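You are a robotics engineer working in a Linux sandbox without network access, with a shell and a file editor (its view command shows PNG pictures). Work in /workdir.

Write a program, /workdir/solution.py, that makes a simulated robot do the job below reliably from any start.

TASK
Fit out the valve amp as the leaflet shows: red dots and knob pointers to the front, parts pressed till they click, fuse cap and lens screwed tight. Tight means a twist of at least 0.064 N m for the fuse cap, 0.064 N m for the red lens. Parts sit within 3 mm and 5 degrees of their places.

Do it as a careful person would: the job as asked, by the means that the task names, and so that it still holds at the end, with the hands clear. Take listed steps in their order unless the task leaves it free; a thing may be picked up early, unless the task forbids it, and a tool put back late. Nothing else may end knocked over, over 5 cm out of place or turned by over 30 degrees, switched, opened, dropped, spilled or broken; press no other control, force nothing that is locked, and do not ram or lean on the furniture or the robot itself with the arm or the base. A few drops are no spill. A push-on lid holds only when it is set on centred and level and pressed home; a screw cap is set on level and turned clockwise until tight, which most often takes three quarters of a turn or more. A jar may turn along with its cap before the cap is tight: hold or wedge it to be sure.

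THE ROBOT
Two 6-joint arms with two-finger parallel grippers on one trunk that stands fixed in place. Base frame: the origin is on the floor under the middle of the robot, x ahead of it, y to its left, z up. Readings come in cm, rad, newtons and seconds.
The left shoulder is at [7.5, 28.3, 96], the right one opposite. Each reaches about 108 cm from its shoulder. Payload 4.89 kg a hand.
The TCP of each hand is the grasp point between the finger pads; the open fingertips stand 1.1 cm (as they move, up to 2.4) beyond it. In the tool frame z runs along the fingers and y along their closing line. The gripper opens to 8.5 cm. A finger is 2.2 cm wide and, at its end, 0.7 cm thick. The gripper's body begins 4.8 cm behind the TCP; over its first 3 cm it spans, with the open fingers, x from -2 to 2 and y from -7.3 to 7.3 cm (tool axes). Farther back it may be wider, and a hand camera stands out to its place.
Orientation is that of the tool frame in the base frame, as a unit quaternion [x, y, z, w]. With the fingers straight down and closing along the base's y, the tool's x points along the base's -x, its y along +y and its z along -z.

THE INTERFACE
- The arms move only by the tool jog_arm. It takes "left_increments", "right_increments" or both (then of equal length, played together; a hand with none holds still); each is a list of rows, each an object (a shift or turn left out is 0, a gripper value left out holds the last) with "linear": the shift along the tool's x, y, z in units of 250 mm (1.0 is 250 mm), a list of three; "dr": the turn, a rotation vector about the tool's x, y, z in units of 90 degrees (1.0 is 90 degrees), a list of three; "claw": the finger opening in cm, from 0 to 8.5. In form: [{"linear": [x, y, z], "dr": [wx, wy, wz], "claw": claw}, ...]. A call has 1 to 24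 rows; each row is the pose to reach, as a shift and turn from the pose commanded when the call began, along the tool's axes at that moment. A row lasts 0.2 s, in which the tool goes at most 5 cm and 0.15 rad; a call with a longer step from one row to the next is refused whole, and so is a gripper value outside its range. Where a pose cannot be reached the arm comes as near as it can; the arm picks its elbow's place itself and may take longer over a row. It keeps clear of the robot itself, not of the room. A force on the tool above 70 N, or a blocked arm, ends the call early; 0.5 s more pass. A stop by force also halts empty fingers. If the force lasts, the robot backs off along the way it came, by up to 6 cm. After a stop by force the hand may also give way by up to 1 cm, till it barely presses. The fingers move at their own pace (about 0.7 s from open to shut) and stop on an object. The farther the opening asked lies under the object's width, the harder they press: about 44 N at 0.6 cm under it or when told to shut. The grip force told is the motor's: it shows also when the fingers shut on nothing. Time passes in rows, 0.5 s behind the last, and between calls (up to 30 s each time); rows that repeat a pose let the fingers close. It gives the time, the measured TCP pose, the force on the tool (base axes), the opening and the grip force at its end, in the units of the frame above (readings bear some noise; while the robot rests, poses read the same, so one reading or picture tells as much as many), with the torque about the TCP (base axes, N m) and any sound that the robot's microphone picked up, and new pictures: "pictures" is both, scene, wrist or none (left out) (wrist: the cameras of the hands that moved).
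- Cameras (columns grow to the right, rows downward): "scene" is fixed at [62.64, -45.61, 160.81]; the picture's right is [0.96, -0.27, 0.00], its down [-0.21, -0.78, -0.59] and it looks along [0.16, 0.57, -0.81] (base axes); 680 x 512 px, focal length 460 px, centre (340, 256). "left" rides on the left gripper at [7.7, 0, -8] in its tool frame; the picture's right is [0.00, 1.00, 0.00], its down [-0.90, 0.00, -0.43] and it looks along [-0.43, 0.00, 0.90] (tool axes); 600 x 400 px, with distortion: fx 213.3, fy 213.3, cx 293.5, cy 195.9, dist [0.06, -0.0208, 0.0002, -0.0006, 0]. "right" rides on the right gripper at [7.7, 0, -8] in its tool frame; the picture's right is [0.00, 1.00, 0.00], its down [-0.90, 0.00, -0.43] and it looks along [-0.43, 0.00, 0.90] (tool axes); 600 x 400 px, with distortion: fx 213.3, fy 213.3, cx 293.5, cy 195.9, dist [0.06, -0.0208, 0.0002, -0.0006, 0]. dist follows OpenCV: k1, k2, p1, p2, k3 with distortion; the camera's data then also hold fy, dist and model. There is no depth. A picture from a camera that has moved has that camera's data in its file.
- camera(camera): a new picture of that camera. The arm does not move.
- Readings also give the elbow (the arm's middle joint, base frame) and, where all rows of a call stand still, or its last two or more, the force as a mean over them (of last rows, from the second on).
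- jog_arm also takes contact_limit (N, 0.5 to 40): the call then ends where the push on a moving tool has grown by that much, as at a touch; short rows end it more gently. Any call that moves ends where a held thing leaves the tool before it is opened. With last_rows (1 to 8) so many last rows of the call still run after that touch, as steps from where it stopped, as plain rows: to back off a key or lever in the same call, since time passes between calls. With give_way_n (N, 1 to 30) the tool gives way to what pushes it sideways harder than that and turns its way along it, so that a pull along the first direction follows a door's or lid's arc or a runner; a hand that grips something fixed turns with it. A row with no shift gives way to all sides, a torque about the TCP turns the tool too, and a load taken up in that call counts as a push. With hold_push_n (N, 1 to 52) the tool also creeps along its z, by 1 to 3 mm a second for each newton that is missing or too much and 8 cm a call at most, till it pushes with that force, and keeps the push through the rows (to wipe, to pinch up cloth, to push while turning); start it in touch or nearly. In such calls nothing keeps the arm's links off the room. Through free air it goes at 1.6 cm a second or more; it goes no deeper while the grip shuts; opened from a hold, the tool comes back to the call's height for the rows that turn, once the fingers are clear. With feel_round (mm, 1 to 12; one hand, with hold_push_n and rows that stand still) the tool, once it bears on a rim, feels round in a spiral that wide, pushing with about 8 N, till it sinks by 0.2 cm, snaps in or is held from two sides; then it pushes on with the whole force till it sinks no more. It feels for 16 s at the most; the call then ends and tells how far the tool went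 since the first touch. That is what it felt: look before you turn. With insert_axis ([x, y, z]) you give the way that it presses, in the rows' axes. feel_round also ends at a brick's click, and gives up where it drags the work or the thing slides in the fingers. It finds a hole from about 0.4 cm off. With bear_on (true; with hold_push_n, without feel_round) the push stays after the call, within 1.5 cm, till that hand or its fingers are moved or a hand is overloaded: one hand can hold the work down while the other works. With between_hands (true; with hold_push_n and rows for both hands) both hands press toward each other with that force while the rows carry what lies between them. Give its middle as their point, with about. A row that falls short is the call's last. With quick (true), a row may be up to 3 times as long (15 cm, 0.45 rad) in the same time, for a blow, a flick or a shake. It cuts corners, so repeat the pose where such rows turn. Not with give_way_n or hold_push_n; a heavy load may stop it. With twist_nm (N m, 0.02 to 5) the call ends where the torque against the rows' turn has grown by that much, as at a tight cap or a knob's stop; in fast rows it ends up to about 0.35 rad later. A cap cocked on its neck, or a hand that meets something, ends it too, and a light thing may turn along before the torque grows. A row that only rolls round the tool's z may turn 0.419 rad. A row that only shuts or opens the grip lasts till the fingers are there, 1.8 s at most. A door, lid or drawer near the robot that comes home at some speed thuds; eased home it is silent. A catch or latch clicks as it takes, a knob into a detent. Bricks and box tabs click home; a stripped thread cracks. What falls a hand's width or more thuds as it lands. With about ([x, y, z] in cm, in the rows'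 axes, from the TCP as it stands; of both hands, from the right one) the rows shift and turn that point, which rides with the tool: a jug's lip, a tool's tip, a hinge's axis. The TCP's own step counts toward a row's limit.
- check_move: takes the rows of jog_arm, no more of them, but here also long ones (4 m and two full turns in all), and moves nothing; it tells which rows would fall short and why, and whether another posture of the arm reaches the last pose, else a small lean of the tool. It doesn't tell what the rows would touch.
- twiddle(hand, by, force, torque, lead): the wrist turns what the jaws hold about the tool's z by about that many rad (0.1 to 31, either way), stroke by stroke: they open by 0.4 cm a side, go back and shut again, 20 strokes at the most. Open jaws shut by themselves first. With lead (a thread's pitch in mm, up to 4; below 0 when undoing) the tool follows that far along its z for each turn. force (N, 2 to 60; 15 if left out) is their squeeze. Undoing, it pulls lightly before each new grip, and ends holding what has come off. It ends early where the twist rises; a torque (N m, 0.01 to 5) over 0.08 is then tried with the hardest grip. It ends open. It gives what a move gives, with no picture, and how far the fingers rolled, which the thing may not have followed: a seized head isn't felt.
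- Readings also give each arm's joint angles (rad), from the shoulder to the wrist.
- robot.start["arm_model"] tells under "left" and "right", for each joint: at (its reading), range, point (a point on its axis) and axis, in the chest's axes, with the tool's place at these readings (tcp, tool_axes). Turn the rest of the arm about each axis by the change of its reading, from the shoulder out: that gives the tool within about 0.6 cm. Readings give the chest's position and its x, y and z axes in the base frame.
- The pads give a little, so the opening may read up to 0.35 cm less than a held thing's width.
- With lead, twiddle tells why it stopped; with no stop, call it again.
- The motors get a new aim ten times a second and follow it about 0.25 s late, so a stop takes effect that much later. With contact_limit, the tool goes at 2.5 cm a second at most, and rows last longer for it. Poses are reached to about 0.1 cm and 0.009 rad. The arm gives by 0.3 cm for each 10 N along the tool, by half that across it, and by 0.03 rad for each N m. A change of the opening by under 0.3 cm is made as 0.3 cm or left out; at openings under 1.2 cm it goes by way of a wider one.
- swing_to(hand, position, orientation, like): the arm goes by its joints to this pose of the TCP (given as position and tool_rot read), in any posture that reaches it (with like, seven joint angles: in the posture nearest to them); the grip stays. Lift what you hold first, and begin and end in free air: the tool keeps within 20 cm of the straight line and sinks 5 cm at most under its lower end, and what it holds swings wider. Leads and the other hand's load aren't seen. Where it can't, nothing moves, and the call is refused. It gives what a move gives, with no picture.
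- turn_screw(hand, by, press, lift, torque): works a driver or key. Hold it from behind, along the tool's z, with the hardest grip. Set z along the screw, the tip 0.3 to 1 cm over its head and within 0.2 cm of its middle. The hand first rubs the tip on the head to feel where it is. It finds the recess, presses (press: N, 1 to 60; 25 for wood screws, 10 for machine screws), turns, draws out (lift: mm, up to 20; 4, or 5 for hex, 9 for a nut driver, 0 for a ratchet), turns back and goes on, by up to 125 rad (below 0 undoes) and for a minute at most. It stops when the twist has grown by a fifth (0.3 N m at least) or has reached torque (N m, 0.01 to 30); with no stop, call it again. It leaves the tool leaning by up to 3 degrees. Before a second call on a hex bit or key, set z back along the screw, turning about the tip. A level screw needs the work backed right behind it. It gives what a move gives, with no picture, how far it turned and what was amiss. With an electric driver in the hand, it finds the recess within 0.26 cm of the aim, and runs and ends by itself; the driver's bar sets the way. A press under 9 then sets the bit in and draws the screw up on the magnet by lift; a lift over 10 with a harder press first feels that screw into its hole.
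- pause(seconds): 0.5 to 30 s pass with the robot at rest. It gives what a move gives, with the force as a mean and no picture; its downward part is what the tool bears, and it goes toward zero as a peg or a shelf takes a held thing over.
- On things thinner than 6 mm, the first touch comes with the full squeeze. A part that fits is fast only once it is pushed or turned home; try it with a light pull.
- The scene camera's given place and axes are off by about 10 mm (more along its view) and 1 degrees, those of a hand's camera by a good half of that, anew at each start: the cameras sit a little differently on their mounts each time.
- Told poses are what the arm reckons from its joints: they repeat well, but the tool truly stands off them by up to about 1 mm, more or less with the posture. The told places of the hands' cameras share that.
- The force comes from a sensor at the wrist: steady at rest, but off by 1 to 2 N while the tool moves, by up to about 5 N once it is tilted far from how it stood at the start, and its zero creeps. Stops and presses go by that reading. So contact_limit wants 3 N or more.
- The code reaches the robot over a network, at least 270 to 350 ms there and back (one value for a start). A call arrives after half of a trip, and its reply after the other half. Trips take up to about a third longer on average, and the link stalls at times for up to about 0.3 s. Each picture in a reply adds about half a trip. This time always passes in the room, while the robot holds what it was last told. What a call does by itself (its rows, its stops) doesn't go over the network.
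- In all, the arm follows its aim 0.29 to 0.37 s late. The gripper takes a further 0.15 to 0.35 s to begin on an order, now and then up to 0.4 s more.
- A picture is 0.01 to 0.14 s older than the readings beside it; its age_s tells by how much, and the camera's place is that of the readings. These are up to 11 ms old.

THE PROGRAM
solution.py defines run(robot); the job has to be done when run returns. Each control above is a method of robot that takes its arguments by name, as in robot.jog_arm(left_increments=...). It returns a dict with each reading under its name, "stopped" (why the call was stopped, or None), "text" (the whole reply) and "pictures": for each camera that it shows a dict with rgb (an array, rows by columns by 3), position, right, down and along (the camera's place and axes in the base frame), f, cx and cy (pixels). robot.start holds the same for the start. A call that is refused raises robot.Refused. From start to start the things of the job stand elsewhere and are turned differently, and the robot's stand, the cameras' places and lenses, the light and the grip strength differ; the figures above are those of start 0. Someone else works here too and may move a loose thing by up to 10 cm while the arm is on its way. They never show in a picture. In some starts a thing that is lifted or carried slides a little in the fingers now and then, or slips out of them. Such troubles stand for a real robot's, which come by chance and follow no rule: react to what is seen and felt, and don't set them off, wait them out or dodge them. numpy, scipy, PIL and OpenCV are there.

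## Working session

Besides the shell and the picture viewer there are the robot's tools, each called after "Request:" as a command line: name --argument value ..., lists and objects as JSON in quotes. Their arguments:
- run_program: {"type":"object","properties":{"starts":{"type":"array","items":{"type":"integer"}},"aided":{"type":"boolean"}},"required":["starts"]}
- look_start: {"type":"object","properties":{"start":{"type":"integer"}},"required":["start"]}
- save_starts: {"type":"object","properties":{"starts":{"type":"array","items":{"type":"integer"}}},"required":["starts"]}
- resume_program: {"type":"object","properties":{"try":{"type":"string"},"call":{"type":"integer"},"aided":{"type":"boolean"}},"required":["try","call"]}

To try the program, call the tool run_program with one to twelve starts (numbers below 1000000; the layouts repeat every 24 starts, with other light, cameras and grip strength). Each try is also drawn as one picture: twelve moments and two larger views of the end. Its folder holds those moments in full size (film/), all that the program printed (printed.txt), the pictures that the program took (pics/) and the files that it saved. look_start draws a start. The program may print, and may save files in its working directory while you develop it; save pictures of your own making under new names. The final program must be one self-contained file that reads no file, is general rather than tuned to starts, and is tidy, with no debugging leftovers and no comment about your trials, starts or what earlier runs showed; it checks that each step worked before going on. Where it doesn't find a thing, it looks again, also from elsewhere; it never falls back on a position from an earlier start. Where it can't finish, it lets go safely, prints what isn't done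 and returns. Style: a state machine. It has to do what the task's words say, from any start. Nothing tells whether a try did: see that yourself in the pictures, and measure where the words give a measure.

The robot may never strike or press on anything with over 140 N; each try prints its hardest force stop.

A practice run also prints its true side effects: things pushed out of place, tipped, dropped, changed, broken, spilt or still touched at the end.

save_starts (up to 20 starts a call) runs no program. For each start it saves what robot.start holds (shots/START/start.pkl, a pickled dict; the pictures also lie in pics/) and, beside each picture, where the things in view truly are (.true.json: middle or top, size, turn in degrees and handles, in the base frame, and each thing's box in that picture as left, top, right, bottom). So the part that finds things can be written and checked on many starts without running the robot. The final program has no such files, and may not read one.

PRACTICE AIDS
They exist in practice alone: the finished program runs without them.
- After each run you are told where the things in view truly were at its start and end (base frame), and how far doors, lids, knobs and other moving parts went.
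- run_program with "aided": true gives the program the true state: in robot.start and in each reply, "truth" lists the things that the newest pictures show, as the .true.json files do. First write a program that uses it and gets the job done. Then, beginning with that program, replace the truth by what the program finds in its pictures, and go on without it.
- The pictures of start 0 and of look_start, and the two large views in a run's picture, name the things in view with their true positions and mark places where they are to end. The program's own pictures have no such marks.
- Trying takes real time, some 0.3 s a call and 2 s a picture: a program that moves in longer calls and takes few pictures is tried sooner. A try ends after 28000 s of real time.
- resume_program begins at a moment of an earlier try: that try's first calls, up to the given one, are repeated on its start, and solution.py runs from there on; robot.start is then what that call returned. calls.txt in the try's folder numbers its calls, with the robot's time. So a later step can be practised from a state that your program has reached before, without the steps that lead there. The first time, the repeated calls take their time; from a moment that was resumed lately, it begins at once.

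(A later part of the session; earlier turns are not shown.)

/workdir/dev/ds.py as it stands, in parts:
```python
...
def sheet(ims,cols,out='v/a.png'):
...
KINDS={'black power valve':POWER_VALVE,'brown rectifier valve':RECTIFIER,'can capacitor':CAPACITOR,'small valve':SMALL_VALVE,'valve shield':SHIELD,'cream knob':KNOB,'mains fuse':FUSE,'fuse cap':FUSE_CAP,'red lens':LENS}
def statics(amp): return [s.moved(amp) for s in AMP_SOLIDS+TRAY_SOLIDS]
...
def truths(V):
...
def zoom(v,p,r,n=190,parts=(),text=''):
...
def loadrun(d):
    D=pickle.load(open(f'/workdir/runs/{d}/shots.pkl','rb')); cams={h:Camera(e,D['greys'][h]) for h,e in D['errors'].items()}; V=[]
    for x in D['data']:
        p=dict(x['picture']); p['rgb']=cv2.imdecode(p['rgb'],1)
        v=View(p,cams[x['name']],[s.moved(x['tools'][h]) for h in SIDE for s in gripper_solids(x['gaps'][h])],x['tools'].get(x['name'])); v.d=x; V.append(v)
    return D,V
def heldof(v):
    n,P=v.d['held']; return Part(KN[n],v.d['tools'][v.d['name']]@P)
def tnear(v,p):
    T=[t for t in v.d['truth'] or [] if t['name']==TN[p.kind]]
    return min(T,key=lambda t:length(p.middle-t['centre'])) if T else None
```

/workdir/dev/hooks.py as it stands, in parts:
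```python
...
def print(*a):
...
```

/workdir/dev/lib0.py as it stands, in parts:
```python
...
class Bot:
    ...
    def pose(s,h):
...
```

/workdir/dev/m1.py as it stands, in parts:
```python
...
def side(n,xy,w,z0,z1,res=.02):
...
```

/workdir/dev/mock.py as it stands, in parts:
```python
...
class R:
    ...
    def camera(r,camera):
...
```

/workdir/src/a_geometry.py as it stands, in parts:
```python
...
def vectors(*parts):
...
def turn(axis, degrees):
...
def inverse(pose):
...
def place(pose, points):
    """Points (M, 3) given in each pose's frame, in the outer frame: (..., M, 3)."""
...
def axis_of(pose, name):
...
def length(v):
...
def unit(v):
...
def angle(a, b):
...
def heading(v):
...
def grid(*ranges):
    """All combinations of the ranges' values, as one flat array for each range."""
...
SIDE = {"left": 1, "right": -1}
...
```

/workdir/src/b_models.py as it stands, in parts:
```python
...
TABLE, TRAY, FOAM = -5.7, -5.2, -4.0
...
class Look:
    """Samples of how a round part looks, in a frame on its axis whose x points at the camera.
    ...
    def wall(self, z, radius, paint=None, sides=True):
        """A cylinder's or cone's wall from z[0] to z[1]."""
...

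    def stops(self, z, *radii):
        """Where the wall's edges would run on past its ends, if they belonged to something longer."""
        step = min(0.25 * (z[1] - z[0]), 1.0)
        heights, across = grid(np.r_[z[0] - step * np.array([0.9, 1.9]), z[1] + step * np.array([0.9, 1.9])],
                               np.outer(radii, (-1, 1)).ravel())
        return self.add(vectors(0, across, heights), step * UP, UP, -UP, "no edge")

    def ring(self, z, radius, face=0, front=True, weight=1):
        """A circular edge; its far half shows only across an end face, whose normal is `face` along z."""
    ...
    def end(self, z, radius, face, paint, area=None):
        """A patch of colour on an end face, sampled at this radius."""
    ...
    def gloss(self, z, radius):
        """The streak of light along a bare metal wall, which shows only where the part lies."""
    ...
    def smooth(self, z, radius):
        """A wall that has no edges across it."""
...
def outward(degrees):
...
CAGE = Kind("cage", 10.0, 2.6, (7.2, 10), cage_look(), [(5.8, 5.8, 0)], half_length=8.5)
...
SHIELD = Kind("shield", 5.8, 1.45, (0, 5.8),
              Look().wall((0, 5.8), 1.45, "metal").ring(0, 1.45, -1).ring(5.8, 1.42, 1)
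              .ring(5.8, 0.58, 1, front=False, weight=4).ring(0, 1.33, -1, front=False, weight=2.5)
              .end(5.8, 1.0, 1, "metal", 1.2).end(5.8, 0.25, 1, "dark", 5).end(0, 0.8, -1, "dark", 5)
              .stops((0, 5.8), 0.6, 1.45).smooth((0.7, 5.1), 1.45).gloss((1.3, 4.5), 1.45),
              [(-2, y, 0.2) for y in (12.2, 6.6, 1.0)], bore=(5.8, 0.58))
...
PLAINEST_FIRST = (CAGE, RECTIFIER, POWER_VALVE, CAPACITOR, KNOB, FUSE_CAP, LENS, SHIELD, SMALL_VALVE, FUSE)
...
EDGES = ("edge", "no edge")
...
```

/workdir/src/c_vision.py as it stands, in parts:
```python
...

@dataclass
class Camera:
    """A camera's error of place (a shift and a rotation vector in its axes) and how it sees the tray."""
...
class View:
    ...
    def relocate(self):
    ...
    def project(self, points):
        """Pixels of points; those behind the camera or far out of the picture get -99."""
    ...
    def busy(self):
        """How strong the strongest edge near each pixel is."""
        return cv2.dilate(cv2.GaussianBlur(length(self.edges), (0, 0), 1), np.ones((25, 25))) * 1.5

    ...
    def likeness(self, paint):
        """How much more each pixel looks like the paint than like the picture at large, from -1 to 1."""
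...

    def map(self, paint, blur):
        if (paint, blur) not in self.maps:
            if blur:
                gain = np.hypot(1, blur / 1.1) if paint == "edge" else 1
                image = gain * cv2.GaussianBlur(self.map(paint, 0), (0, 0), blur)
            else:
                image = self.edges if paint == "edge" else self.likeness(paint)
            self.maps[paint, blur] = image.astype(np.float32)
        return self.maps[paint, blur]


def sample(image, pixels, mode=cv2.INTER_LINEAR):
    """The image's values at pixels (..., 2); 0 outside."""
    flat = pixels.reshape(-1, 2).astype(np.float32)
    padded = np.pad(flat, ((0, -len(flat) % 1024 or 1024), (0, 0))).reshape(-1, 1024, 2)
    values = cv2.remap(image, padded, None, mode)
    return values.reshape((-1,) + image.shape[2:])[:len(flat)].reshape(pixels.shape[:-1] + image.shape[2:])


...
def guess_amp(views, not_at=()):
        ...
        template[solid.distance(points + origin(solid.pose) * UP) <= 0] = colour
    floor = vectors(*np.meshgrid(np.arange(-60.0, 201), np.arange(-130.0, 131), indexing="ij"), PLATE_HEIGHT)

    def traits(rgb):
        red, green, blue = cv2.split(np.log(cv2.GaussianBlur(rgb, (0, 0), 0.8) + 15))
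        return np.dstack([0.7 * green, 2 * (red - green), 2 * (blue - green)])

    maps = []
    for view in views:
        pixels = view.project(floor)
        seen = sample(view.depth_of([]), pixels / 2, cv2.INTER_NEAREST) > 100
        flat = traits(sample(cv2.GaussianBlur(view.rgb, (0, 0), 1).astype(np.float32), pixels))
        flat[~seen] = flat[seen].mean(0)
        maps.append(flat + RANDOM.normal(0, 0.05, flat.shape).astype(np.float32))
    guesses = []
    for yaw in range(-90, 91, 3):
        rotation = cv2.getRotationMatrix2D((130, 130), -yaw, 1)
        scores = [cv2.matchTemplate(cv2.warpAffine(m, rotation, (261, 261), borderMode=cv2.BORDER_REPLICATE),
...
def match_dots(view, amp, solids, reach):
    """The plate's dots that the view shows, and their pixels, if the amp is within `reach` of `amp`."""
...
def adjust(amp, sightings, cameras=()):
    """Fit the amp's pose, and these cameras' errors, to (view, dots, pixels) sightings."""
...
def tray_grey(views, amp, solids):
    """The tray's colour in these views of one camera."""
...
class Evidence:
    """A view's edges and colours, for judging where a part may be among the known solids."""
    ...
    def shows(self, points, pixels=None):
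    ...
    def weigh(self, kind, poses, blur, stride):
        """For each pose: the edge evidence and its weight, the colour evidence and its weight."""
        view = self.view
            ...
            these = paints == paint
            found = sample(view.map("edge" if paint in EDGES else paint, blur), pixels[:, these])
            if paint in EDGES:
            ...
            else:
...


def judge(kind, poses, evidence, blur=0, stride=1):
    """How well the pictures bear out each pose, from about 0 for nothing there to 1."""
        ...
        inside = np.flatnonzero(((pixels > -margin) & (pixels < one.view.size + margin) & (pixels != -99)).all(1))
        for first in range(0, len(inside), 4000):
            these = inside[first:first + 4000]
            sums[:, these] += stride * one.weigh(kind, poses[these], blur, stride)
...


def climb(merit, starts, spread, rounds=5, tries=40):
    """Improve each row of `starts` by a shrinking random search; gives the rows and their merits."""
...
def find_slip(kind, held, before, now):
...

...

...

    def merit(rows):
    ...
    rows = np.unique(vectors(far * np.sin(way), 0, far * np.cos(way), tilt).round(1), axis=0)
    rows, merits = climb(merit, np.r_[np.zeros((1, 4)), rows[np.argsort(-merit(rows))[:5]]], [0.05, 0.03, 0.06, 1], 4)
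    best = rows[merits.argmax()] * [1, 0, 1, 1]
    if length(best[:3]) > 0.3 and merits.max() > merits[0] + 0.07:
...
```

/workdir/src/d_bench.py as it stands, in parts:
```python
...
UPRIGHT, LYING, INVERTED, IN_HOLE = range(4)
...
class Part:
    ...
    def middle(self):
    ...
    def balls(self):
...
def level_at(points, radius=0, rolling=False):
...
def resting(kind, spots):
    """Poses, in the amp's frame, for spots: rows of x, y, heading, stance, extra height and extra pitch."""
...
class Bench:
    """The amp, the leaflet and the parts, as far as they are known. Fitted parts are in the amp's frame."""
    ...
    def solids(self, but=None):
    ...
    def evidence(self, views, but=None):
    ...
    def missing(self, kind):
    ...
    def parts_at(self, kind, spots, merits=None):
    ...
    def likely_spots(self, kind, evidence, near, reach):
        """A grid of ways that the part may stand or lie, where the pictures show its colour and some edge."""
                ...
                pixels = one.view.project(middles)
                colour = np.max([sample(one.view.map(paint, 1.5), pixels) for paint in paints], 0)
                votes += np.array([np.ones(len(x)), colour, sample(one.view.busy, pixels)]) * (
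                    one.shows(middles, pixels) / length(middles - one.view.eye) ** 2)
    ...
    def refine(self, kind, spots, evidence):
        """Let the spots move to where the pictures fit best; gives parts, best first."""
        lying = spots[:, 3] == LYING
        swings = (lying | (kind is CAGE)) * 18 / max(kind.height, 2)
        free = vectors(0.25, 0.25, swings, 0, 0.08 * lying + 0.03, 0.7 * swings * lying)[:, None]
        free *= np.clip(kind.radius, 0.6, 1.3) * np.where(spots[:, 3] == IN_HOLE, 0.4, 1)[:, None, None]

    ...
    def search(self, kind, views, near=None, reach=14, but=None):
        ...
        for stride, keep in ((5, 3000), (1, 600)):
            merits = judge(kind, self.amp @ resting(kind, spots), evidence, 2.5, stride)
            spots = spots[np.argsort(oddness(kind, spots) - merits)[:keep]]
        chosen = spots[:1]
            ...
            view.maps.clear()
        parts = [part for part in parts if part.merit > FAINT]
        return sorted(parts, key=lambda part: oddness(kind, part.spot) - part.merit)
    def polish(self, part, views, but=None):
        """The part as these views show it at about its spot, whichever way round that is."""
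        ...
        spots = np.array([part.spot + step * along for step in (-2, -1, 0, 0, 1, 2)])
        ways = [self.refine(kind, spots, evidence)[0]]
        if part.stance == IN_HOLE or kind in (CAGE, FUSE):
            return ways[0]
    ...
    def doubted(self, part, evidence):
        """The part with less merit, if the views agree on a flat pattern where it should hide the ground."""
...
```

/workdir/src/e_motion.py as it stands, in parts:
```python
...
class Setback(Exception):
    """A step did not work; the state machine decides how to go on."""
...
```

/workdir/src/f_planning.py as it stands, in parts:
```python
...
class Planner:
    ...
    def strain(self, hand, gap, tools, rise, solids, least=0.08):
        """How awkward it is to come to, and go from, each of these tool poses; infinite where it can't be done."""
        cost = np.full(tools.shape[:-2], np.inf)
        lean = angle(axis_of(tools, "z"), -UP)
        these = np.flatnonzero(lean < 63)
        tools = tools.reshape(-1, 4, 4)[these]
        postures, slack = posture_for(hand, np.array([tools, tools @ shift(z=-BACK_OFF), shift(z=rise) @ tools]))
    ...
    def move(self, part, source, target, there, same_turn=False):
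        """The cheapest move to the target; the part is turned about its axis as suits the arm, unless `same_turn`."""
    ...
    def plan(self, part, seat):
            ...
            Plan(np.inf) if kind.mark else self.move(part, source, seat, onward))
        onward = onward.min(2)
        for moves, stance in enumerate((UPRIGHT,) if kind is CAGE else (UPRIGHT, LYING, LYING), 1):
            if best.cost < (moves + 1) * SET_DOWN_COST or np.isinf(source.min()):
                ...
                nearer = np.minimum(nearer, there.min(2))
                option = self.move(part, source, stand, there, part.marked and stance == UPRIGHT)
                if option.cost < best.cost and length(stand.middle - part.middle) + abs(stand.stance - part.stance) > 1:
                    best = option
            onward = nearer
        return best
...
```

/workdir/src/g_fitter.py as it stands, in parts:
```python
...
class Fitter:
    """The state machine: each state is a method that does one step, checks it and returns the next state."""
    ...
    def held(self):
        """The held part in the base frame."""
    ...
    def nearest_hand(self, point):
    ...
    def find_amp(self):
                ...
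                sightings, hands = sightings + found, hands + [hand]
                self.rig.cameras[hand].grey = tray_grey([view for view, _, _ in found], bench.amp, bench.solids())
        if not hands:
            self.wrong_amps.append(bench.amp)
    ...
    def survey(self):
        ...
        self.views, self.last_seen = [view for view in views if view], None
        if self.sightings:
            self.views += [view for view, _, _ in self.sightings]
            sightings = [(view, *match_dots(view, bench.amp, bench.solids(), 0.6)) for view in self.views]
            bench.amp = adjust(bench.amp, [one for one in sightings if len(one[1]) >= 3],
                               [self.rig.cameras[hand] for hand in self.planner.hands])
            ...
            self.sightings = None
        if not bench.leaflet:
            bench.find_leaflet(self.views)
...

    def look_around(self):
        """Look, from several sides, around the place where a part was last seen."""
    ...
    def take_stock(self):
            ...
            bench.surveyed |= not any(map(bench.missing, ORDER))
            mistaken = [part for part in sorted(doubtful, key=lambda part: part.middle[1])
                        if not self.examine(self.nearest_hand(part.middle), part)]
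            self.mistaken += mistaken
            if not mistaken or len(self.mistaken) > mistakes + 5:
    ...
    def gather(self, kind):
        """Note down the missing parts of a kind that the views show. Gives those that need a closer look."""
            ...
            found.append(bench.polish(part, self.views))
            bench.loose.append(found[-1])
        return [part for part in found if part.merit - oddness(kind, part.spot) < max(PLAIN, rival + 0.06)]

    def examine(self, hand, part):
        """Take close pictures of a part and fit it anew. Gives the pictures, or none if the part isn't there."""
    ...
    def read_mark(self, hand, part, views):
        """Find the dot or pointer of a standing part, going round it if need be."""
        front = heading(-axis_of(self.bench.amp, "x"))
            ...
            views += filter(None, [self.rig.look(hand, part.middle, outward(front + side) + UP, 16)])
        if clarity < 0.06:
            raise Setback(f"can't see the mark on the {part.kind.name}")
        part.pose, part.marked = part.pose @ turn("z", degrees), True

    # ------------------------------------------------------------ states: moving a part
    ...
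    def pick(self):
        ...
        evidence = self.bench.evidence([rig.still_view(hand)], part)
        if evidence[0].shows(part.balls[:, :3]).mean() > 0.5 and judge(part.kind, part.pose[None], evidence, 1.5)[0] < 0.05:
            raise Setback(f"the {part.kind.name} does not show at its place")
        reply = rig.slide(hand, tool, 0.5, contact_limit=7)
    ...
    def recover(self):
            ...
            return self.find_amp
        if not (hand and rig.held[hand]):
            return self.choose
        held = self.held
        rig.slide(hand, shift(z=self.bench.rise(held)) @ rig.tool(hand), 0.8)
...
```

```bash
cd /workdir; sed -n '1~6p' /tmp/mem.log | cut -c1-150 | head -16; cut -c1-170 runs/021_start17/log.txt | head -14; tail -n 22 runs/021_start21/log.txt | cut -c1-150 | head -16; cut -c1-150 runs/021_start16/log.txt | awk '$1>=880 && $1<1260' | grep -v press
```

```text
13:13:24 366 18/0.4/python3.13 13/0.2/process_api 4/0.0/sh 3/0.0/ps 3/0.0/awk 3/0.0/bash 2/0.0/sed
13:16:24 2739 506/20.1/python3.13 492/18.7/python3.13 448/19.5/python3.13 429/18.9/python3.13 420/17.3/python3.13 398/18.7/python3.13 19/0.2/process_a
13:19:24 2296 507/11.0/python3.13 492/10.8/python3.13 481/11.2/python3.13 389/11.2/python3.13 316/14.4/python3.13 18/0.2/process_api 18/0.4/python3.13
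13:22:25 1922 461/8.7/python3.13 441/7.8/python3.13 427/8.9/python3.13 285/10.4/python3.13 17/0.2/process_api 16/0.4/python3.13 12/0.2/python3.13
13:25:25 1883 460/9.3/python3.13 430/7.8/python3.13 429/8.4/python3.13 326/10.4/python3.13 17/0.2/process_api 16/0.4/python3.13 12/0.2/python3.13
13:28:25 1609 486/8.5/python3.13 430/7.0/python3.13 392/8.2/python3.13 17/0.2/process_api 16/0.4/python3.13 12/0.2/python3.13 12/0.2/python3.13
13:31:25 1606 487/7.3/python3.13 431/6.4/python3.13 416/7.2/python3.13 16/0.2/process_api 16/0.4/python3.13 12/0.2/python3.13 12/0.1/python3.13
13:34:25 1609 487/6.8/python3.13 431/7.0/python3.13 416/6.7/python3.13 16/0.2/process_api 16/0.4/python3.13 12/0.1/python3.13 12/0.2/python3.13
13:37:25 1613 476/7.1/python3.13 441/7.3/python3.13 435/8.4/python3.13 16/0.2/process_api 16/0.4/python3.13 12/0.2/python3.13 12/0.1/python3.13
13:40:26 1595 474/9.7/python3.13 431/8.0/python3.13 418/7.3/python3.13 16/0.4/python3.13 16/0.2/process_api 12/0.1/python3.13 12/0.1/python3.13
13:43:26 1583 474/9.5/python3.13 432/7.4/python3.13 417/7.3/python3.13 16/0.4/python3.13 16/0.2/process_api 12/0.1/python3.13 12/0.1/python3.13
13:46:26 1587 474/8.8/python3.13 432/6.9/python3.13 417/6.8/python3.13 16/0.4/python3.13 16/0.2/process_api 12/0.1/python3.13 12/0.1/python3.13
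13:49:26 1587 475/8.2/python3.13 432/6.5/python3.13 417/6.4/python3.13 16/0.4/python3.13 16/0.2/process_api 12/0.1/python3.13 12/0.1/python3.13
13:52:26 1584 475/7.6/python3.13 432/6.0/python3.13 418/6.4/python3.13 16/0.4/python3.13 16/0.2/process_api 12/0.1/python3.13 12/0.1/python3.13
13:55:26 1577 475/7.1/python3.13 432/5.6/python3.13 418/5.9/python3.13 16/0.4/python3.13 16/0.2/process_api 12/0.1/python3.13 12/0.1/python3.13
13:58:26 1582 475/6.6/python3.13 432/5.3/python3.13 418/5.5/python3.13 16/0.4/python3.13 16/0.2/process_api 12/0.1/python3.13 12/0.1/python3.13
  94   amp [86.5  13.42 79.72] -0.04 ['left', 'right'] True
 131   exam r 2 cage [  0.1 -36.    0.1   0.   -0.    0. ] m0.38 
 140   exam r 2 shield [  8.9 -30.8   0.    0.   -0.    0. ] m0.36 ERR[ 0.09 -0.09 -0.02] tilt0
 150   exam r 2 lens [ -3.4 -30.4   0.    0.    0.1   0. ] m0.35 
 159   exam r 1 knob [  2.8 -19.9   0.    0.   -0.    0. ] m0.34 ERR[-0.01 -0.01  0.04] tilt0 yaw150.0
 174   exam l 2 capacitor [ -4.   32.8 271.8   1.   -0.3   3.1] m0.26 ERR[ 0.07 -0.1  -0.1 ] tilt90
 174 ## take_stock: can't get a look at the capacitor
 184   exam l 2 power valve [  7.  35. 180.   3.   0.   0.] m0.36 ERR[ 0.04 -0.1   0.03] tilt0 yaw-25.0
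 184   mark 2 ERR[ 0.04 -0.1   0.03] tilt0 yaw0.1
 184 ## inspect: no way to move the power valve
 196   exam l 2 power valve [  7.  35. 180.   3.   0.   0.] m0.38 ERR[ 0.04 -0.12  0.03] tilt0 yaw-25.0
 196   mark 2 ERR[ 0.04 -0.12  0.03] tilt0 yaw0.6
 196 ## inspect: no way to move the power valve
 206   exam l 2 power valve [  7.  35. 180.   3.   0.   0.] m0.36 ERR[ 0.05 -0.1   0.05] tilt0 yaw-25.0
 620   stock cap33 kno53 kno52 kno48 kno45 fus46 len41 shi41 shi40 shi37 sma45 sma39 sma36 fus31 cap19
 631   exam l 2 capacitor [-0.4 38.8  0.   0.  -0.1  0. ] m0.18 ERR[ 0.05  0.27 -0.2 ] tilt9 yaw-51.0
 649 ## inspect: can't see the mark on the capacitor
 665   exam l 2 capacitor [-0.3 38.7  0.   0.  -0.1  0. ] m0.18 ERR[ 0.16  0.18 -0.22] tilt9 yaw-51.0
 683 ## inspect: can't see the mark on the capacitor
 699   exam l 2 capacitor [-0.2 38.7  0.   0.  -0.1  0. ] m0.19 ERR[ 0.19  0.17 -0.23] tilt9 yaw-51.0
 717 ## inspect: can't see the mark on the capacitor
 733   exam l 2 capacitor [-0.3 38.6  0.   0.  -0.1  0. ] m0.18 ERR[ 0.17  0.16 -0.19] tilt9 yaw-51.0
 759 ## inspect: can't see the mark on the capacitor
 771   exam l 2 capacitor [-0.3 38.7  0.   0.  -0.1  0. ] m0.18 ERR[ 0.14  0.26 -0.24] tilt9 yaw-51.0
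 789 ## inspect: can't see the mark on the capacitor
 805   exam l 2 capacitor [-0.2 38.6  0.   0.  -0.1  0. ] m0.18 ERR[ 0.19  0.16 -0.23] tilt9 yaw-51.0
 823 ## inspect: can't see the mark on the capacitor
 839   exam l 2 capacitor [-0.3 38.6  0.   0.  -0.1  0. ] m0.18 ERR[ 0.17  0.15 -0.2 ] tilt9 yaw-51.0
 866 ## inspect: can't see the mark on the capacitor
 877   exam l 2 capacitor [-0.3 38.7  0.   0.  -0.1  0. ] m0.19 ERR[ 0.17  0.17 -0.17] tilt9 yaw-51.0
 888   exam r 2 small valve [ -7.9  28.5 180.    3.   -0.    0. ] m0.38 ERR[ 0.06 -0.06  0.04] tilt0 yaw25.0
 888   mark 2 ERR[ 0.06 -0.06  0.04] tilt0 yaw0.4
 888   plan 1.4 right tilt0 lean0 tip1.9 w 2.1 -> None
 910 ## line_up: the mark on the small valve does not show at its place
 920   held ERR[ 0.08 -0.11  0.  ] tilt0 yaw22.1
 927    call 4.5 F [-0.2 -0.2  1.4] M0.030 gap 2.04 over-0.02  the force on the tool change
 939   exam r 2 small valve [ -7.9  22.6 180.    3.    0.    0. ] m0.36 ERR[ 0.02 -0.03  0.07] tilt0 yaw22.0
 939   mark 2 ERR[ 0.02 -0.03  0.07] tilt0 yaw-0.7
 939   plan 1.8 right tilt0 lean0 tip1.9 w 2.1 -> None
 961   held mark [2.07 0.9 ] ERR[-0.04 -0.01  0.03] tilt1 yaw0.7
 967    call 4.5 F [ 1.9 -0.2 -1. ] M-0.020 gap 2.04 over-0.05 snap the force on the tool change
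 973 ## small valve fitted
 990   exam r 3 shield [ 16.8 -27.7 426.3   1.   -0.   -0.5] m0.41 ERR[ 0.03 -0.05  0.04] tilt90
 990   plan 12.5 right tilt60 lean29 tip1.7 w 2.9 -> [ -1.5  27.  180.    0.    0.    0. ]
1021    call F [ 0.  -0.2 -0.5] M-0.030 gap 1.96 over10.03  the held thing left the tool
1021 ## carry: the right arm did not get through: stopped in row 6 (right hand): the held thing left the tool; the commanded pose is now the measured 
1023 ## the shield is no longer where it was
1042   stock kno52 kno51 kno46 kno41 fus57 len40 shi42 shi38 fus26 shi40
1061   exam r 3 shield [ 19.7 -30.7  88.2   1.   -0.    0.7] m0.46 ERR[ 0.04 -0.01  0.01] tilt90
1061   plan 12.5 right tilt60 lean31 tip2.6 w 2.9 -> [ -9.  25. 180.   0.   0.   0.]
1099 ## the shield has slid in the fingers
1099   held ERR[ 0.44 -0.05 -0.16] tilt1
1099 ## line_up: the shield does not sit right in the fingers
1104   held ERR[ 0.45 -0.04 -0.1 ] tilt1
1113   held ERR[ 0.04 -0.05 -0.46] tilt85
1121    call 4.5 F [ 0.8 -0.3  1.3] M-0.020 gap 2.81 over-0.30  the force on the tool change
1121   FELT 0 ERR[-0.   -0.04 -0.23] tilt85
1139   exam r 3 shield [  5.9  29.2 178.6   1.   -0.   -0.3] m0.49 ERR[-0.03  0.01  0.04] tilt90
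1139   plan 9.1 right tilt38 lean52 tip3.3 w 2.9 -> None
1174   held ERR[-0.04  0.   -0.06] tilt0
1183    call 4.5 F [ 1.  -0.5  2.4] M-0.050 gap 2.81 over0.11  the force on the tool change
1195 ## shield fitted
1211   exam r 3 shield [  9.1 -23.9   6.3   1.   -0.1   0.6] m0.38 ERR[-0.03  0.03 -0.05] tilt90
1211   plan 11.3 right tilt60 lean30 tip2.6 w 2.9 -> [ -9.  35. 180.   0.   0.   0.]
1236    call F [ 0.9 -0.8  0. ] M0.010 gap 1.96 over2.47  the held thing left the tool
1236 ## lift: the shield has slipped out
1238 ## the shield is no longer where it was
1254   stock kno52 kno51 kno46 kno41 fus57 len40 shi42 fus26 shi41
```

```bash
cd /workdir && python - <<'E'
s=open('src/a_geometry.py').read()
s=s.replace('''@dataclass
class Solid:''','''def in_batches(function, rows, size):
    """The function's values for all rows, worked out a few at a time to spare memory."""
    return np.concatenate([function(rows[first:first + size]) for first in range(0, max(len(rows), 1), size)])


@dataclass
class Solid:''')
open('src/a_geometry.py','w').write(s)

s=open('src/c_vision.py').read()
a=s.index("    def map(self, paint, blur):"); b=s.index("def sample(")
s=s[:a]+'''    def read(self, paint, blur, pixels):
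        """The edges, or the likeness to a paint, at these pixels. Blurred maps are kept at half their size."""
        if (paint, 0) not in self.maps:
            self.maps[paint, 0] = self.edges if paint == "edge" else self.likeness(paint).astype(np.float32)
        if (paint, blur) not in self.maps:
            gain = np.float32(np.hypot(1, blur / 1.1) if paint == "edge" else 1)
            self.maps[paint, blur] = gain * cv2.GaussianBlur(self.maps[paint, 0], (0, 0), blur)[::2, ::2]
        return sample(self.maps[paint, blur], pixels / 2 if blur else pixels)


'''+s[b:]
s=s.replace('''sample(view.map("edge" if paint in EDGES else paint, blur), pixels[:, these])''','''view.read("edge" if paint in EDGES else paint, blur, pixels[:, these])''')
s=s.replace('''        return cv2.dilate(cv2.GaussianBlur(length(self.edges), (0, 0), 1), np.ones((25, 25))) * 1.5''','''        return cv2.dilate(cv2.GaussianBlur(length(self.edges), (0, 0), 1), np.ones((25, 25)))[::2, ::2] * 1.5''').replace('"""How strong the strongest edge near each pixel is."""','"""How strong the strongest edge near every second pixel is."""')
s=s.replace('''        for first in range(0, len(inside), 4000):
            these = inside[first:first + 4000]''','''        for first in range(0, len(inside), 1500):
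            these = inside[first:first + 1500]''')
s=s.replace("rows[np.argsort(-merit(rows))[:5]]], [0.05, 0.03, 0.06, 1], 4)","rows[np.argsort(-merit(rows))[:5]]], [0.05, 0.03, 0.06, 1], 4)")
s=s.replace('''    rows, merits = climb(merit, np.r_[np.zeros((1, 4)), rows[np.argsort(-merit(rows))[:5]]], [0.05, 0.03, 0.06, 1], 4)
''','''    rows = np.r_[np.zeros((1, 4)), rows[np.argsort(-in_batches(merit, rows, 60))[:5]]]
    rows, merits = climb(lambda rows: in_batches(merit, rows, 60), rows, [0.05, 0.03, 0.06, 1], 4)
''')
open('src/c_vision.py','w').write(s)

s=open('src/d_bench.py').read()
s=s.replace("sample(one.view.map(paint, 1.5), pixels)","one.view.read(paint, 1.5, pixels)").replace("sample(one.view.busy, pixels)","sample(one.view.busy, pixels / 2)")
s=s.replace('''            merits = judge(kind, self.amp @ resting(kind, spots), evidence, 2.5, stride)
''','''            merits = in_batches(lambda rows: judge(kind, self.amp @ resting(kind, rows), evidence, 2.5, stride), spots, 20000)
''')
s=s.replace('''        for view in views:
            view.maps.clear()
        parts = [part''','''        parts = [part''')
# leaning parts
s=s.replace('''        lying = spots[:, 3] == LYING
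        swings = (lying | (kind is CAGE)) * 18 / max(kind.height, 2)
        free = vectors(0.25, 0.25, swings, 0, 0.08 * lying + 0.03, 0.7 * swings * lying)[:, None]
''','''        loose = (spots[:, 3] == LYING) | (spots[:, 5] != 0)
        swings = (loose | (kind is CAGE)) * 18 / max(kind.height, 2)
        free = vectors(0.25, 0.25, swings * np.where(spots[:, 3] == LYING, 1, 1 + 6 * loose), 0,
                       0.08 * loose + 0.03, 0.7 * swings * loose)[:, None]
''')
s=s.replace('''        ways = [self.refine(kind, spots, evidence)[0]]
        if part.stance == IN_HOLE''','''        uneven = np.ptp(level_at(part.spot[:3] + kind.radius * outward(np.arange(0, 360, 30)))) > 0.3
        if part.stance in (UPRIGHT, INVERTED) and uneven and kind is not CAGE:
            spots = np.r_[spots, vectors(*part.spot[:2], np.arange(0, 360, 45), part.stance, 0, 8)]
        ways = [self.refine(kind, spots, evidence)[0]]
        if part.stance == IN_HOLE''')
open('src/d_bench.py','w').write(s)

s=open('src/f_planning.py').read()
s=s.replace('''        """How awkward it is to come to, and go from, each of these tool poses; infinite where it can't be done."""
''','''        """How awkward it is to come to, and go from, each of these tool poses; infinite where it can't be done."""
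        if len(tools) > 1 and tools.size > 16 * 1500:
            size = max(len(tools) * 16 * 1200 // tools.size, 1)
            return in_batches(lambda some: self.strain(hand, gap, some, rise, solids, least), tools, size)
''')
open('src/f_planning.py','w').write(s)

s=open('src/g_fitter.py').read()
s=s.replace('''            bench.loose.append(found[-1])
        return''','''            bench.loose.append(found[-1])
        for view in self.views:
            view.maps.clear()
        return''')
open('src/g_fitter.py','w').write(s)
E
grep -n "\.map(" src/*.py dev/*.py | head; cat dev/plantest.py | head -40
```

```text
dev/det.py:29:with Pool(2) as p: R=p.map(job,F,1)
dev/flat.py:9:with Pool(2) as p: R=[r for r in p.map(job,range(len(G)),1) if r]
dev/gt.py:22:with Pool(2) as p: G=dict(p.map(job,SETS))
dev/shields.py:30:    with Pool(2) as p: R=[r for r in p.map(job,[(i,kind,code) for i in range(len(G))],1) if r]
dev/svt.py:17:    with Pool(2) as p: R=p.map(job,[(f,code) for f in F],1)
exec(open('dev/ds.py').read())
from multiprocessing import Pool
class FakeRig(Rig):
    def __init__(s,b,tools):
        class R: start={}
        Rig.__init__(s,R,b)
        for h in SIDE: s.setp(h,tools[h]); s.readings[h+'_finger_gap']=8.5
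    def setp(s,h,T): s.readings[h+'_tool_rot']=Rotation.from_matrix(T[:3,:3]).as_quat(); s.readings[h+'_position']=origin(T)
    def fly(s,h,g,c=None):
        try: s.route(h,g,c)
        except Setback: s.bad.append(s.tag+h[0])
        s.setp(h,g)
def job(f):
    b,V=scene(f); b.surveyed=True; T=truths(V); out=[]; pl=Planner(b); t0=time.time()
    rig=FakeRig(b,V[-1].d['tools']); rig.bad=[]; rig.tag='0'
    for p in b.loose:
        if p.kind.mark and p.stance!=LYING:
            t=[t for t in T if np.allclose(t['centre'],p.true)][0]; p.pose=p.pose@turn('z',t['yaw']-90-heading(axis_of(p.pose,'x'))); p.marked=True
    for kind in ORDER:
        for s in kind.seats:
            seat=b.seat(kind,s); C=[p for p in b.loose if p.kind is kind]
            p=max(C,key=lambda p:np.isfinite(pl.strains(p,p)).mean()); txt=kind.name[:3]+' '
            for k in range(4):
                P=pl.plan(p,seat)
                if np.isinf(P.cost): P=pl.rescue(p); txt+='RESCUE'
                if np.isinf(P.cost): txt+='FAIL'; break
                txt+='%s%d'%(P.hand[0],round(angle(axis_of(P.grasp,'z'),-UP)))+('(%.0f)'%P.cost if P.cost>6 and k==0 else '')
                h=P.hand; rig.bad=[]; tool=p.pose@P.grasp; rig.tag='!pick'; rig.readings[h+'_finger_gap']=P.width+1.4
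                rig.travel(h,tool@shift(z=-BACK_OFF),P.width+1.4); rise=b.rise(p,p); b.loose.remove(p); rig.readings[h+'_finger_gap']=P.width
                rig.held[h]=replace(p,pose=inverse(P.grasp)); rig.setp(h,shift(z=rise)@tool); rig.tag='!carry'
                rig.travel(h,shift(z=b.rise(P.target))@P.target.pose@P.grasp); rig.held[h]=None; rig.setp(h,P.target.pose@P.grasp@shift(z=-BACK_OFF)); txt+=''.join(rig.bad)
                b.loose.append(p)
                if P.target.spot is None: break
                txt+='>%s%.0f,%.0f>'%('ULIH'[int(P.target.stance)],*P.target.spot[:2])
                b.loose.remove(p); p=P.target; p.marked=bool(kind.mark) and p.stance!=LYING; b.loose.append(p)
            b.loose.remove(p); b.fitted.append(Part(kind,inverse(b.amp)@seat.pose))
            if '>' in txt or 'FAIL' in txt or '(' in txt or '!' in txt or not txt.endswith(('l0','r0')): out.append(txt)
    return f[-18:-11]+' %.0fs '%(time.time()-t0)+' | '.join(out)
with Pool(2) as p:
    for r in p.imap(job,[SETS[int(i)] for i in sys.argv[1:]]): print(r,flush=True)
```

```bash
cd /workdir && python - <<'E'
s=open('src/g_fitter.py').read()
s=s.replace('''            mistaken = [part for part in sorted(doubtful, key=lambda part: part.middle[1])
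                        if not self.examine(self.nearest_hand(part.middle), part)]
''','''            mistaken = [part for part in sorted(doubtful, key=lambda part: part.middle[1]) if self.is_mistaken(part)]
''')
s=s.replace('''    def examine(self, hand, part):''','''    def is_mistaken(self, part):
        with suppress(Setback):
            return not self.examine(self.nearest_hand(part.middle), part)

    def examine(self, hand, part):''')
s=s.replace('''        """Find the dot or pointer of a standing part, going round it if need be."""''','''        """Find the dot or pointer of a standing part, going round it; if it doesn't show, it's on the far side."""''')
s=s.replace('''        if clarity < 0.06:
            raise Setback(f"can't see the mark on the {part.kind.name}")
        part.pose, part.marked = part.pose @ turn("z", degrees), True
''','''        part.marked = clarity > 0.08
        if not part.marked:
            degrees = heading(-unit(place(inverse(part.pose), [view.eye for view in views])).sum(0))
        part.pose = part.pose @ turn("z", degrees)
''')
s=s.replace('''        if evidence[0].shows(part.balls[:, :3]).mean() > 0.5 and judge(part.kind, part.pose[None], evidence, 1.5)[0] < 0.05:
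''','''        in_sight = evidence[0].shows(part.balls[:, :3]).mean() > 0.5
        if in_sight and part.misses == 1 and judge(part.kind, part.pose[None], evidence, 1.5)[0] < 0.05:
''')
s=s.replace('''        if not (hand and rig.held[hand]):
            return self.choose
''','''        if not (hand and rig.held[hand]):
            return self.choose if self.bench.surveyed else self.survey
''')
open('src/g_fitter.py','w').write(s)
s=open('src/f_planning.py').read()
s=s.replace('''                option = self.move(part, source, stand, there, part.marked and stance == UPRIGHT)
                if option.cost < best.cost and length(stand.middle - part.middle) + abs(stand.stance - part.stance) > 1:
                    best = option
''','''                option = self.move(part, source, stand, there, facing and stance == UPRIGHT)
                turned = facing and angle(axis_of(stand.pose, "x"), axis_of(part.pose, "x")) > 40
                if option.cost < best.cost and (turned or stand.stance != part.stance or length(stand.middle - part.middle) > 1):
                    best = option
''').replace('''        onward = onward.min(2)
        for moves''','''        onward, facing = onward.min(2), kind.mark and part.stance in (UPRIGHT, IN_HOLE)
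        for moves''')
open('src/f_planning.py','w').write(s)
E
cat > dev/stock.py <<'E'
exec(open('dev/ds.py').read())
import resource
def fitter(d):
    D,V=loadrun(d); f=Fitter.__new__(Fitter); b=f.bench=Bench(); b.amp=[v for v in V if v.d['state']!='survey' and v.d['state']!='find_amp'][0].d['amp']; b.leaflet=D['leaflet'] and Solid(*D['leaflet'])
    t=[v for v in V if v.d['state'] not in('survey','find_amp')][0].d['time']
    f.views=[w for w in V if w.d['time']<t and w.d['name']!='scene']; f.mistaken=[]; f.last_seen=None
    return f,V
if __name__=='__main__':
  for d in sys.argv[1:]:
    f,V=fitter(d); T=truths(f.views); t0=time.time(); print(d,len(f.views))
    for kind in PLAINEST_FIRST:
        dbt=f.gather(kind)
        print('  ',kind.name,'MISSING'*f.bench.missing(kind),*['%.2f%s[%.1f %.1f %d]e%.1f'%(p.merit,'?'*(p in dbt),*p.spot[:2],p.stance,min([length(p.middle-t['centre']) for t in T if KINDS.get(t['name']) is kind],default=-1)) for p in f.bench.loose if p.kind is kind and (p.stance!=IN_HOLE or p.merit<.25)])
    print(time.time()-t0,resource.getrusage(0).ru_maxrss//1024,'MB')
E
python dev/stock.py 021_start17
```

```text
021_start17 16
   cage  0.41[0.0 -36.0 0]e-1.0
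   rectifier 
   power valve 
   capacitor  0.34?[-7.3 45.6 1]e0.1 0.27?[-4.1 32.7 1]e0.2
   knob  0.39[2.9 -30.8 0]e0.1 0.34[-2.6 -20.0 0]e0.1 0.33?[2.9 -20.0 0]e0.1 0.33?[2.8 -25.4 0]e0.1
   fuse cap  0.43[-2.9 -25.4 0]e0.1
   lens  0.38[-3.4 -30.6 0]e0.1
   shield MISSINGMISSING 0.28?[8.8 -30.8 0]e0.2
   small valve 
   fuse  0.21[-8.5 -20.9 3]e0.0
19.13101601600647 339 MB
```

```bash
cd /workdir && cat > dev/t1.py <<'E'
exec(open('dev/stock.py').read().split("if __name__")[0])
f,V=fitter('021_start17'); b=f.bench; ims=[]
for c,yaw in (([100.7,-12.5,75.4],-91),([102.5,-20.4,75.4],89)):
    c=np.array(c); s=place(inverse(b.amp),[c])[0]
    W=sorted([v for v in f.views if v.project(c[None]).min()>0 and (v.project(c[None])<v.size).all()],key=lambda v:length(v.eye-c))
    p=b.parts_at(SHIELD,np.array([[s[0],s[1],h,1,0,0] for h in range(0,180,15)])); p=b.refine(SHIELD,np.array([q.spot for q in p]),b.evidence(f.views))[0]; q=b.polish(p,f.views)
    print(p.spot.round(1),p.merit,q.merit,[(round(length(v.eye-c)),round(float(judge(SHIELD,q.pose[None],b.evidence([v]))[0]),2)) for v in W])
    ims+=[zoom(v,c,7,200,[q] if i==0 else []) for i,v in enumerate((W*2)[:6])]
sheet(ims,6)
E
python dev/t1.py
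```

```text
[ 14.3 -25.9  89.5   1.   -0.   -3.7] 0.05719182916671019 0.06964068723443012 [(33, 0.04), (35, 0.04), (35, 0.15), (37, -0.01), (41, -0.09), (45, 0.0), (47, 0.0), (48, 0.0), (49, 0.05)]
[ 16.1 -33.9  89.8   1.   -0.    0.5] 0.04351723025186392 0.04501353643608961 [(31, 0.21), (35, -0.04), (35, -0.04), (39, -0.04), (40, -0.06), (51, 0.0), (54, 0.0), (56, 0.0), (56, 0.08)]
```

View /workdir/v/a.png

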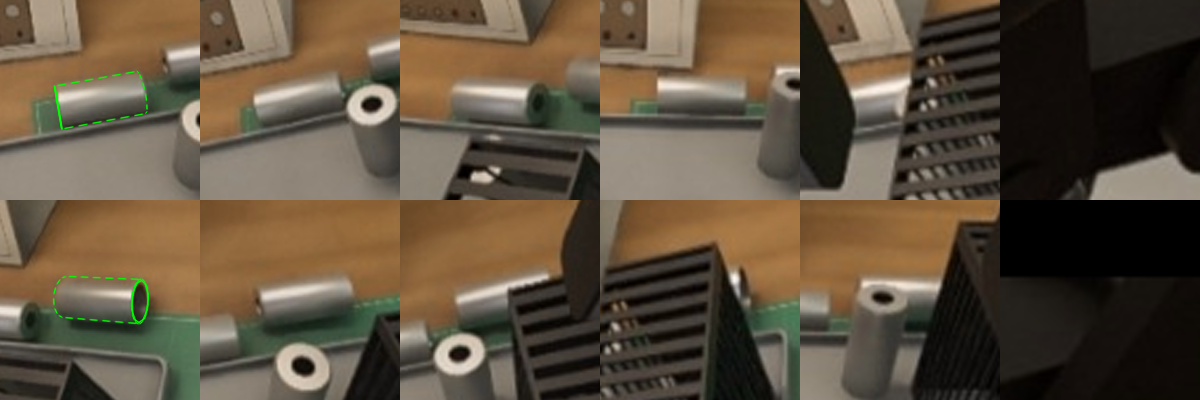

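```bash
cd /workdir && cat > dev/t1.py <<'E'
exec(open('dev/stock.py').read().split("if __name__")[0])
f,V=fitter('021_start17'); b=f.bench; f.gather(CAGE); f.gather(SHIELD)
def mk(stops=(0.6,1.45),sm=1):
    L=Look().wall((0,5.8),1.45,'metal').ring(0,1.45,-1).ring(5.8,1.42,1).ring(5.8,.58,1,False,4).end(5.8,1.0,1,'metal',1.2).end(5.8,.25,1,'dark',5).end(0,.8,-1,'dark',5).ring(0,1.33,-1,False,2.5)
    if stops: L.stops((0,5.8),*stops)
    if sm: L.smooth((.7,5.1),1.45)
    SHIELD.look=L.gloss((1.3,4.5),1.45)
for a in ((),((1.45,),),((),),((1.45,),0),((),0)):
    mk(*a); o=[]
    for s in ([14.3,-25.9,89.5,1,0,0],[14.3,-25.9,269.5,1,0,0],[16.1,-33.9,89.8,1,0,0]):
        ev=b.evidence(f.views); p=b.refine(SHIELD,np.array([s]*3),ev)[0]; S=sum(e.weigh(SHIELD,p.pose[None],0,1)[:,0] for e in ev); o.append('%.2f(e%.2f c%.2f)'%(p.merit,S[0]/S[1],S[2]/S[3]))
    print(a,*o)
print({h:v.camera.grey for v in f.views for h in [v.d['name']]})
E
python dev/t1.py
```

```text
() 0.09(e0.39 c-0.54) 0.12(e0.45 c-0.56) 0.10(e0.32 c-0.37)
((1.45,),) 0.10(e0.42 c-0.56) 0.14(e0.49 c-0.56) 0.12(e0.36 c-0.38)
((),) 0.13(e0.44 c-0.50) 0.16(e0.51 c-0.55) 0.14(e0.39 c-0.40)
((1.45,), 0) 0.11(e0.41 c-0.49) 0.14(e0.50 c-0.57) 0.13(e0.36 c-0.37)
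((), 0) 0.13(e0.44 c-0.50) 0.15(e0.51 c-0.57) 0.14(e0.39 c-0.39)
{'left': array([140.5, 137. , 126. ]), 'right': array([106.,  93.,  82.])}
```

```bash
cd /workdir && cat > dev/t1.py <<'E'
exec(open('dev/stock.py').read().split("if __name__")[0])
for d in ['021_start17','021_start21','021_start16','021_start22','021_start12']:
    f,V=fitter(d); b=f.bench
    for h in SIDE:
        W=[v for v in f.views if v.d['name']==h]; floor=place(b.amp,vectors(*grid(np.arange(-11,12),np.arange(-32,39)),TRAY+.05)); o=[]
        for v in W:
            c=sample(v.rgb,v.project(floor))[Evidence(v,b.solids()).shows(floor)]; m=np.median(c,0) if len(c) else np.ones(3); o.append('%d:%.0f/%.2f/%.2f'%(len(c),m[1],m[0]/m[1],m[2]/m[1]))
        g=W[0].camera.grey; print(d[9:],h[0],'used %.0f/%.2f/%.2f |'%(g[1],g[0]/g[1],g[2]/g[1]),*o)
E
python dev/t1.py
```

```text
17 l used 137/1.03/0.92 | 339:153/1.03/0.92 146:135/1.03/0.91 83:94/1.05/0.93 209:113/1.04/0.93 209:127/1.02/0.92 199:114/1.02/0.92 161:116/1.06/0.91 239:113/1.07/0.92
17 r used 93/1.14/0.88 | 174:109/1.10/0.87 66:82/1.14/0.90 73:93/1.17/0.88 406:136/1.07/0.90 442:122/1.07/0.90 234:130/1.07/0.91 283:105/1.10/0.90 394:105/1.08/0.91
21 l used 121/0.99/0.96 | 370:123/0.98/0.96 146:143/0.97/0.97 77:86/1.00/0.98 203:110/1.00/0.96 215:99/1.03/0.95 191:100/0.99/0.96 151:90/1.02/0.96 242:103/1.04/0.94
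21 r used 97/1.01/0.96 | 202:100/1.01/0.95 44:84/1.02/0.92 57:94/1.02/0.94 423:134/0.99/0.98 445:139/0.99/0.99 270:122/0.98/0.96 242:114/0.99/0.93 399:102/0.99/0.96
16 l used 129/1.07/0.91 | 367:131/1.08/0.91 177:132/1.06/0.94 60:103/1.02/0.98
16 r used 132/1.04/0.96 | 414:140/1.02/0.95 64:122/1.04/0.94 195:133/1.04/0.97 202:114/1.07/0.95 223:99/1.05/0.96 194:112/1.04/0.96 188:122/1.06/0.95 237:106/1.08/0.97 411:159/1.03/0.97 373:156/1.00/0.97 267:141/0.99/0.99 234:123/1.02/0.95 364:128/1.05/0.96
22 l used 117/0.98/1.03 | 409:122/0.98/1.02 130:120/0.98/1.03 59:96/0.95/1.06 228:106/1.05/1.04 224:110/0.99/1.02 195:103/0.96/0.99 163:97/0.99/1.02 239:90/1.02/1.07
22 r used 99/0.98/1.00 | 417:106/0.99/1.01 41:78/0.97/1.00 101:97/0.97/1.03 407:129/0.97/1.02 369:123/0.94/1.03 265:125/0.94/1.06 296:103/0.98/1.01 464:92/0.97/1.03
12 l used 112/1.02/0.99 | 372:112/1.02/0.98 132:132/1.02/0.98 70:89/0.99/1.01 223:118/1.03/0.99 223:99/1.03/1.00 196:109/1.02/0.99 166:104/1.02/1.00 185:112/1.04/0.99
12 r used 117/1.01/1.01 | 256:110/1.01/1.01 79:110/1.01/1.01 195:136/0.99/1.01 404:141/0.99/1.01 375:129/0.98/1.03 241:124/0.98/1.04 227:125/0.99/1.00 235:117/0.99/1.00
```

```bash
cd /workdir && python - <<'E'
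s=open('src/g_fitter.py').read()
s=s.replace('''                self.rig.cameras[hand].grey = tray_grey([view for view, _, _ in found], bench.amp, bench.solids())
''','')
a=s.index("        if self.sightings:\n"); b=s.index("        if not bench.leaflet:")
s=s[:a]+'''        if self.sightings:
            self.views += [view for view, _, _ in self.sightings]
            self.calibrate()
'''+s[b:]
s=s.replace('''    def look_around(self):''','''    def calibrate(self):
        """Refine the amp's pose and the cameras' places and colours by the first survey's pictures."""
        bench, cameras = self.bench, [self.rig.cameras[hand] for hand in self.planner.hands]
        sightings = [(view, *match_dots(view, bench.amp, bench.solids(), 0.6)) for view in self.views]
        bench.amp = adjust(bench.amp, [one for one in sightings if len(one[1]) >= 3], cameras)
        for view in self.views:
            view.relocate()
        for camera in cameras:
            camera.grey = tray_grey([view for view in self.views if view.camera is camera], bench.amp, bench.solids())
        self.sightings = None

    def look_around(self):''')
open('src/g_fitter.py','w').write(s)
s=open('dev/ds.py').read()
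s=s.replace('''v.d=x; V.append(v)
    return D,V''','''v.d=x; V.append(v)
    S=[v for v in V if v.d['name']!='scene'][:16]
    for h in SIDE:
        W=[v for v in S if v.d['name']==h]
        if W: cams[h].grey=tray_grey(W,D['amp'],statics(D['amp']))
    return D,V''')
open('dev/ds.py','w').write(s)
s=open('src/b_models.py').read()
s=s.replace(".stops((0, 5.8), 0.6, 1.45)",".stops((0, 5.8), 1.45)")
s=s.replace('''    def stops(self, z, *radii):''','''    def stops(self, z, radius):''').replace('''        heights, across = grid(np.r_[z[0] - step * np.array([0.9, 1.9]), z[1] + step * np.array([0.9, 1.9])],
                               np.outer(radii, (-1, 1)).ravel())
''','''        beyond = step * np.array([0.9, 1.9])
        heights, across = grid(np.r_[z[0] - beyond, z[1] + beyond], (-radius, radius))
''')
open('src/b_models.py','w').write(s)
E
python dev/stock.py 021_start17 021_start21 | grep -v "  rectifier $\|power valve $"; MORE=1 python dev/det.py shield
```

```text
021_start17 16
   cage  0.47[0.0 -36.0 0]e-1.0
   capacitor  0.33?[-7.3 45.6 1]e0.1 0.25?[-4.1 32.8 1]e0.1
   knob  0.51[2.9 -20.0 0]e0.1 0.46[2.8 -30.8 0]e0.1 0.46[2.8 -25.4 0]e0.1 0.47[-2.6 -20.0 0]e0.1
   fuse cap  0.47[-2.9 -25.4 0]e0.1
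   lens  0.41[-3.4 -30.6 0]e0.1
   shield MISSING 0.30?[8.9 -30.9 0]e0.2 0.27?[14.4 -26.0 1]e0.2
   small valve 
   fuse  0.24[-8.4 -20.9 3]e0.0
22.23871374130249 339 MB
021_start21 16
   cage  0.50[0.0 -36.0 0]e-1.0
   capacitor  0.32?[-0.4 38.6 0]e0.1 0.35?[-0.6 45.1 1]e0.1
   knob  0.50[-2.7 -20.0 0]e0.1 0.49[2.9 -20.0 0]e0.1 0.47[2.8 -25.4 0]e0.1 0.43[2.8 -30.8 0]e0.1
   fuse cap  0.50[-3.0 -25.4 0]e0.0
   lens  0.41?[-3.5 -30.6 0]e-1.0
   shield  0.43[8.8 -30.8 0]e0.1 0.40[14.3 -20.8 1]e0.3 0.39[16.7 -33.6 1]e0.1
   small valve 
   fuse  0.22[-8.5 -21.0 3]e0.1
21.53657054901123 427 MB
shield      32/22 33/20 36/0 36/17 36/27 37/20 37/22 41/0 24/19 33/23 35/22 30/21 37/21 37/0 33/0 37/18 33/0 35/18 35/0 37/24 MISS27/0 39/0 35/0
```

```bash
cd /workdir && cat > dev/t1.py <<'E'
exec(open('dev/stock.py').read().split("if __name__")[0])
f,V=fitter('021_start17'); b=f.bench; f.gather(CAGE); f.gather(SHIELD); print(len(b.loose))
ev=b.evidence(f.views)
for s in ([16.1,-33.9,89.8,1,0,0],[16.1,-33.9,269.8,1,0,0]):
    p=b.refine(SHIELD,np.array([s]*3),ev)[0]; S=sum(e.weigh(SHIELD,p.pose[None],0,1)[:,0] for e in ev); print('%.2f(e%.2f c%.2f) %.2f'%(p.merit,S[0]/S[1],S[2]/S[3],b.doubted(p,ev).merit),S)
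L=b.likely_spots(SHIELD,ev,None,14); print(length(L[:,:2]-[16.1,-33.9]).min(),len(L))
f.gather(SHIELD); print([(p.spot.round(1),p.merit) for p in b.loose])
for v in f.views:
    if v.d['name']=='right': print(v.d['state'],place(inverse(b.amp),[v.eye])[0].round(0))
E
python dev/t1.py
```

```text
3
0.18(e0.37 c-0.22) 0.18 [ 340.60468  918.6886  -178.59778  821.9134 ]
0.16(e0.31 c-0.15) 0.16 [ 295.88388  940.95966 -118.12211  809.53625]
0.3064718584144993 64964
[(array([  0. , -36. ,  -0.3,   0. ,  -0. ,   0. ]), np.float64(0.47027533166900415)), (array([  8.9, -30.9,   0. ,   0. ,   0. ,   0. ]), np.float64(0.2996765315125151)), (array([ 14.2, -25.9, 270.9,   1. ,  -0. ,   0.7]), np.float64(0.27476953214588123)), (array([ 16.1, -33.9,  88.3,   1. ,  -0. ,  -1.3]), np.float64(0.17756019576944623))]
find_amp [-10.   1.  21.]
find_amp [-5. -5. 17.]
find_amp [-8. 10. 17.]
survey [-16. -24.  17.]
survey [ -7. -31.  22.]
survey [ -3. -24.  23.]
survey [  3. -48.  20.]
survey [-12. -45.  20.]
```

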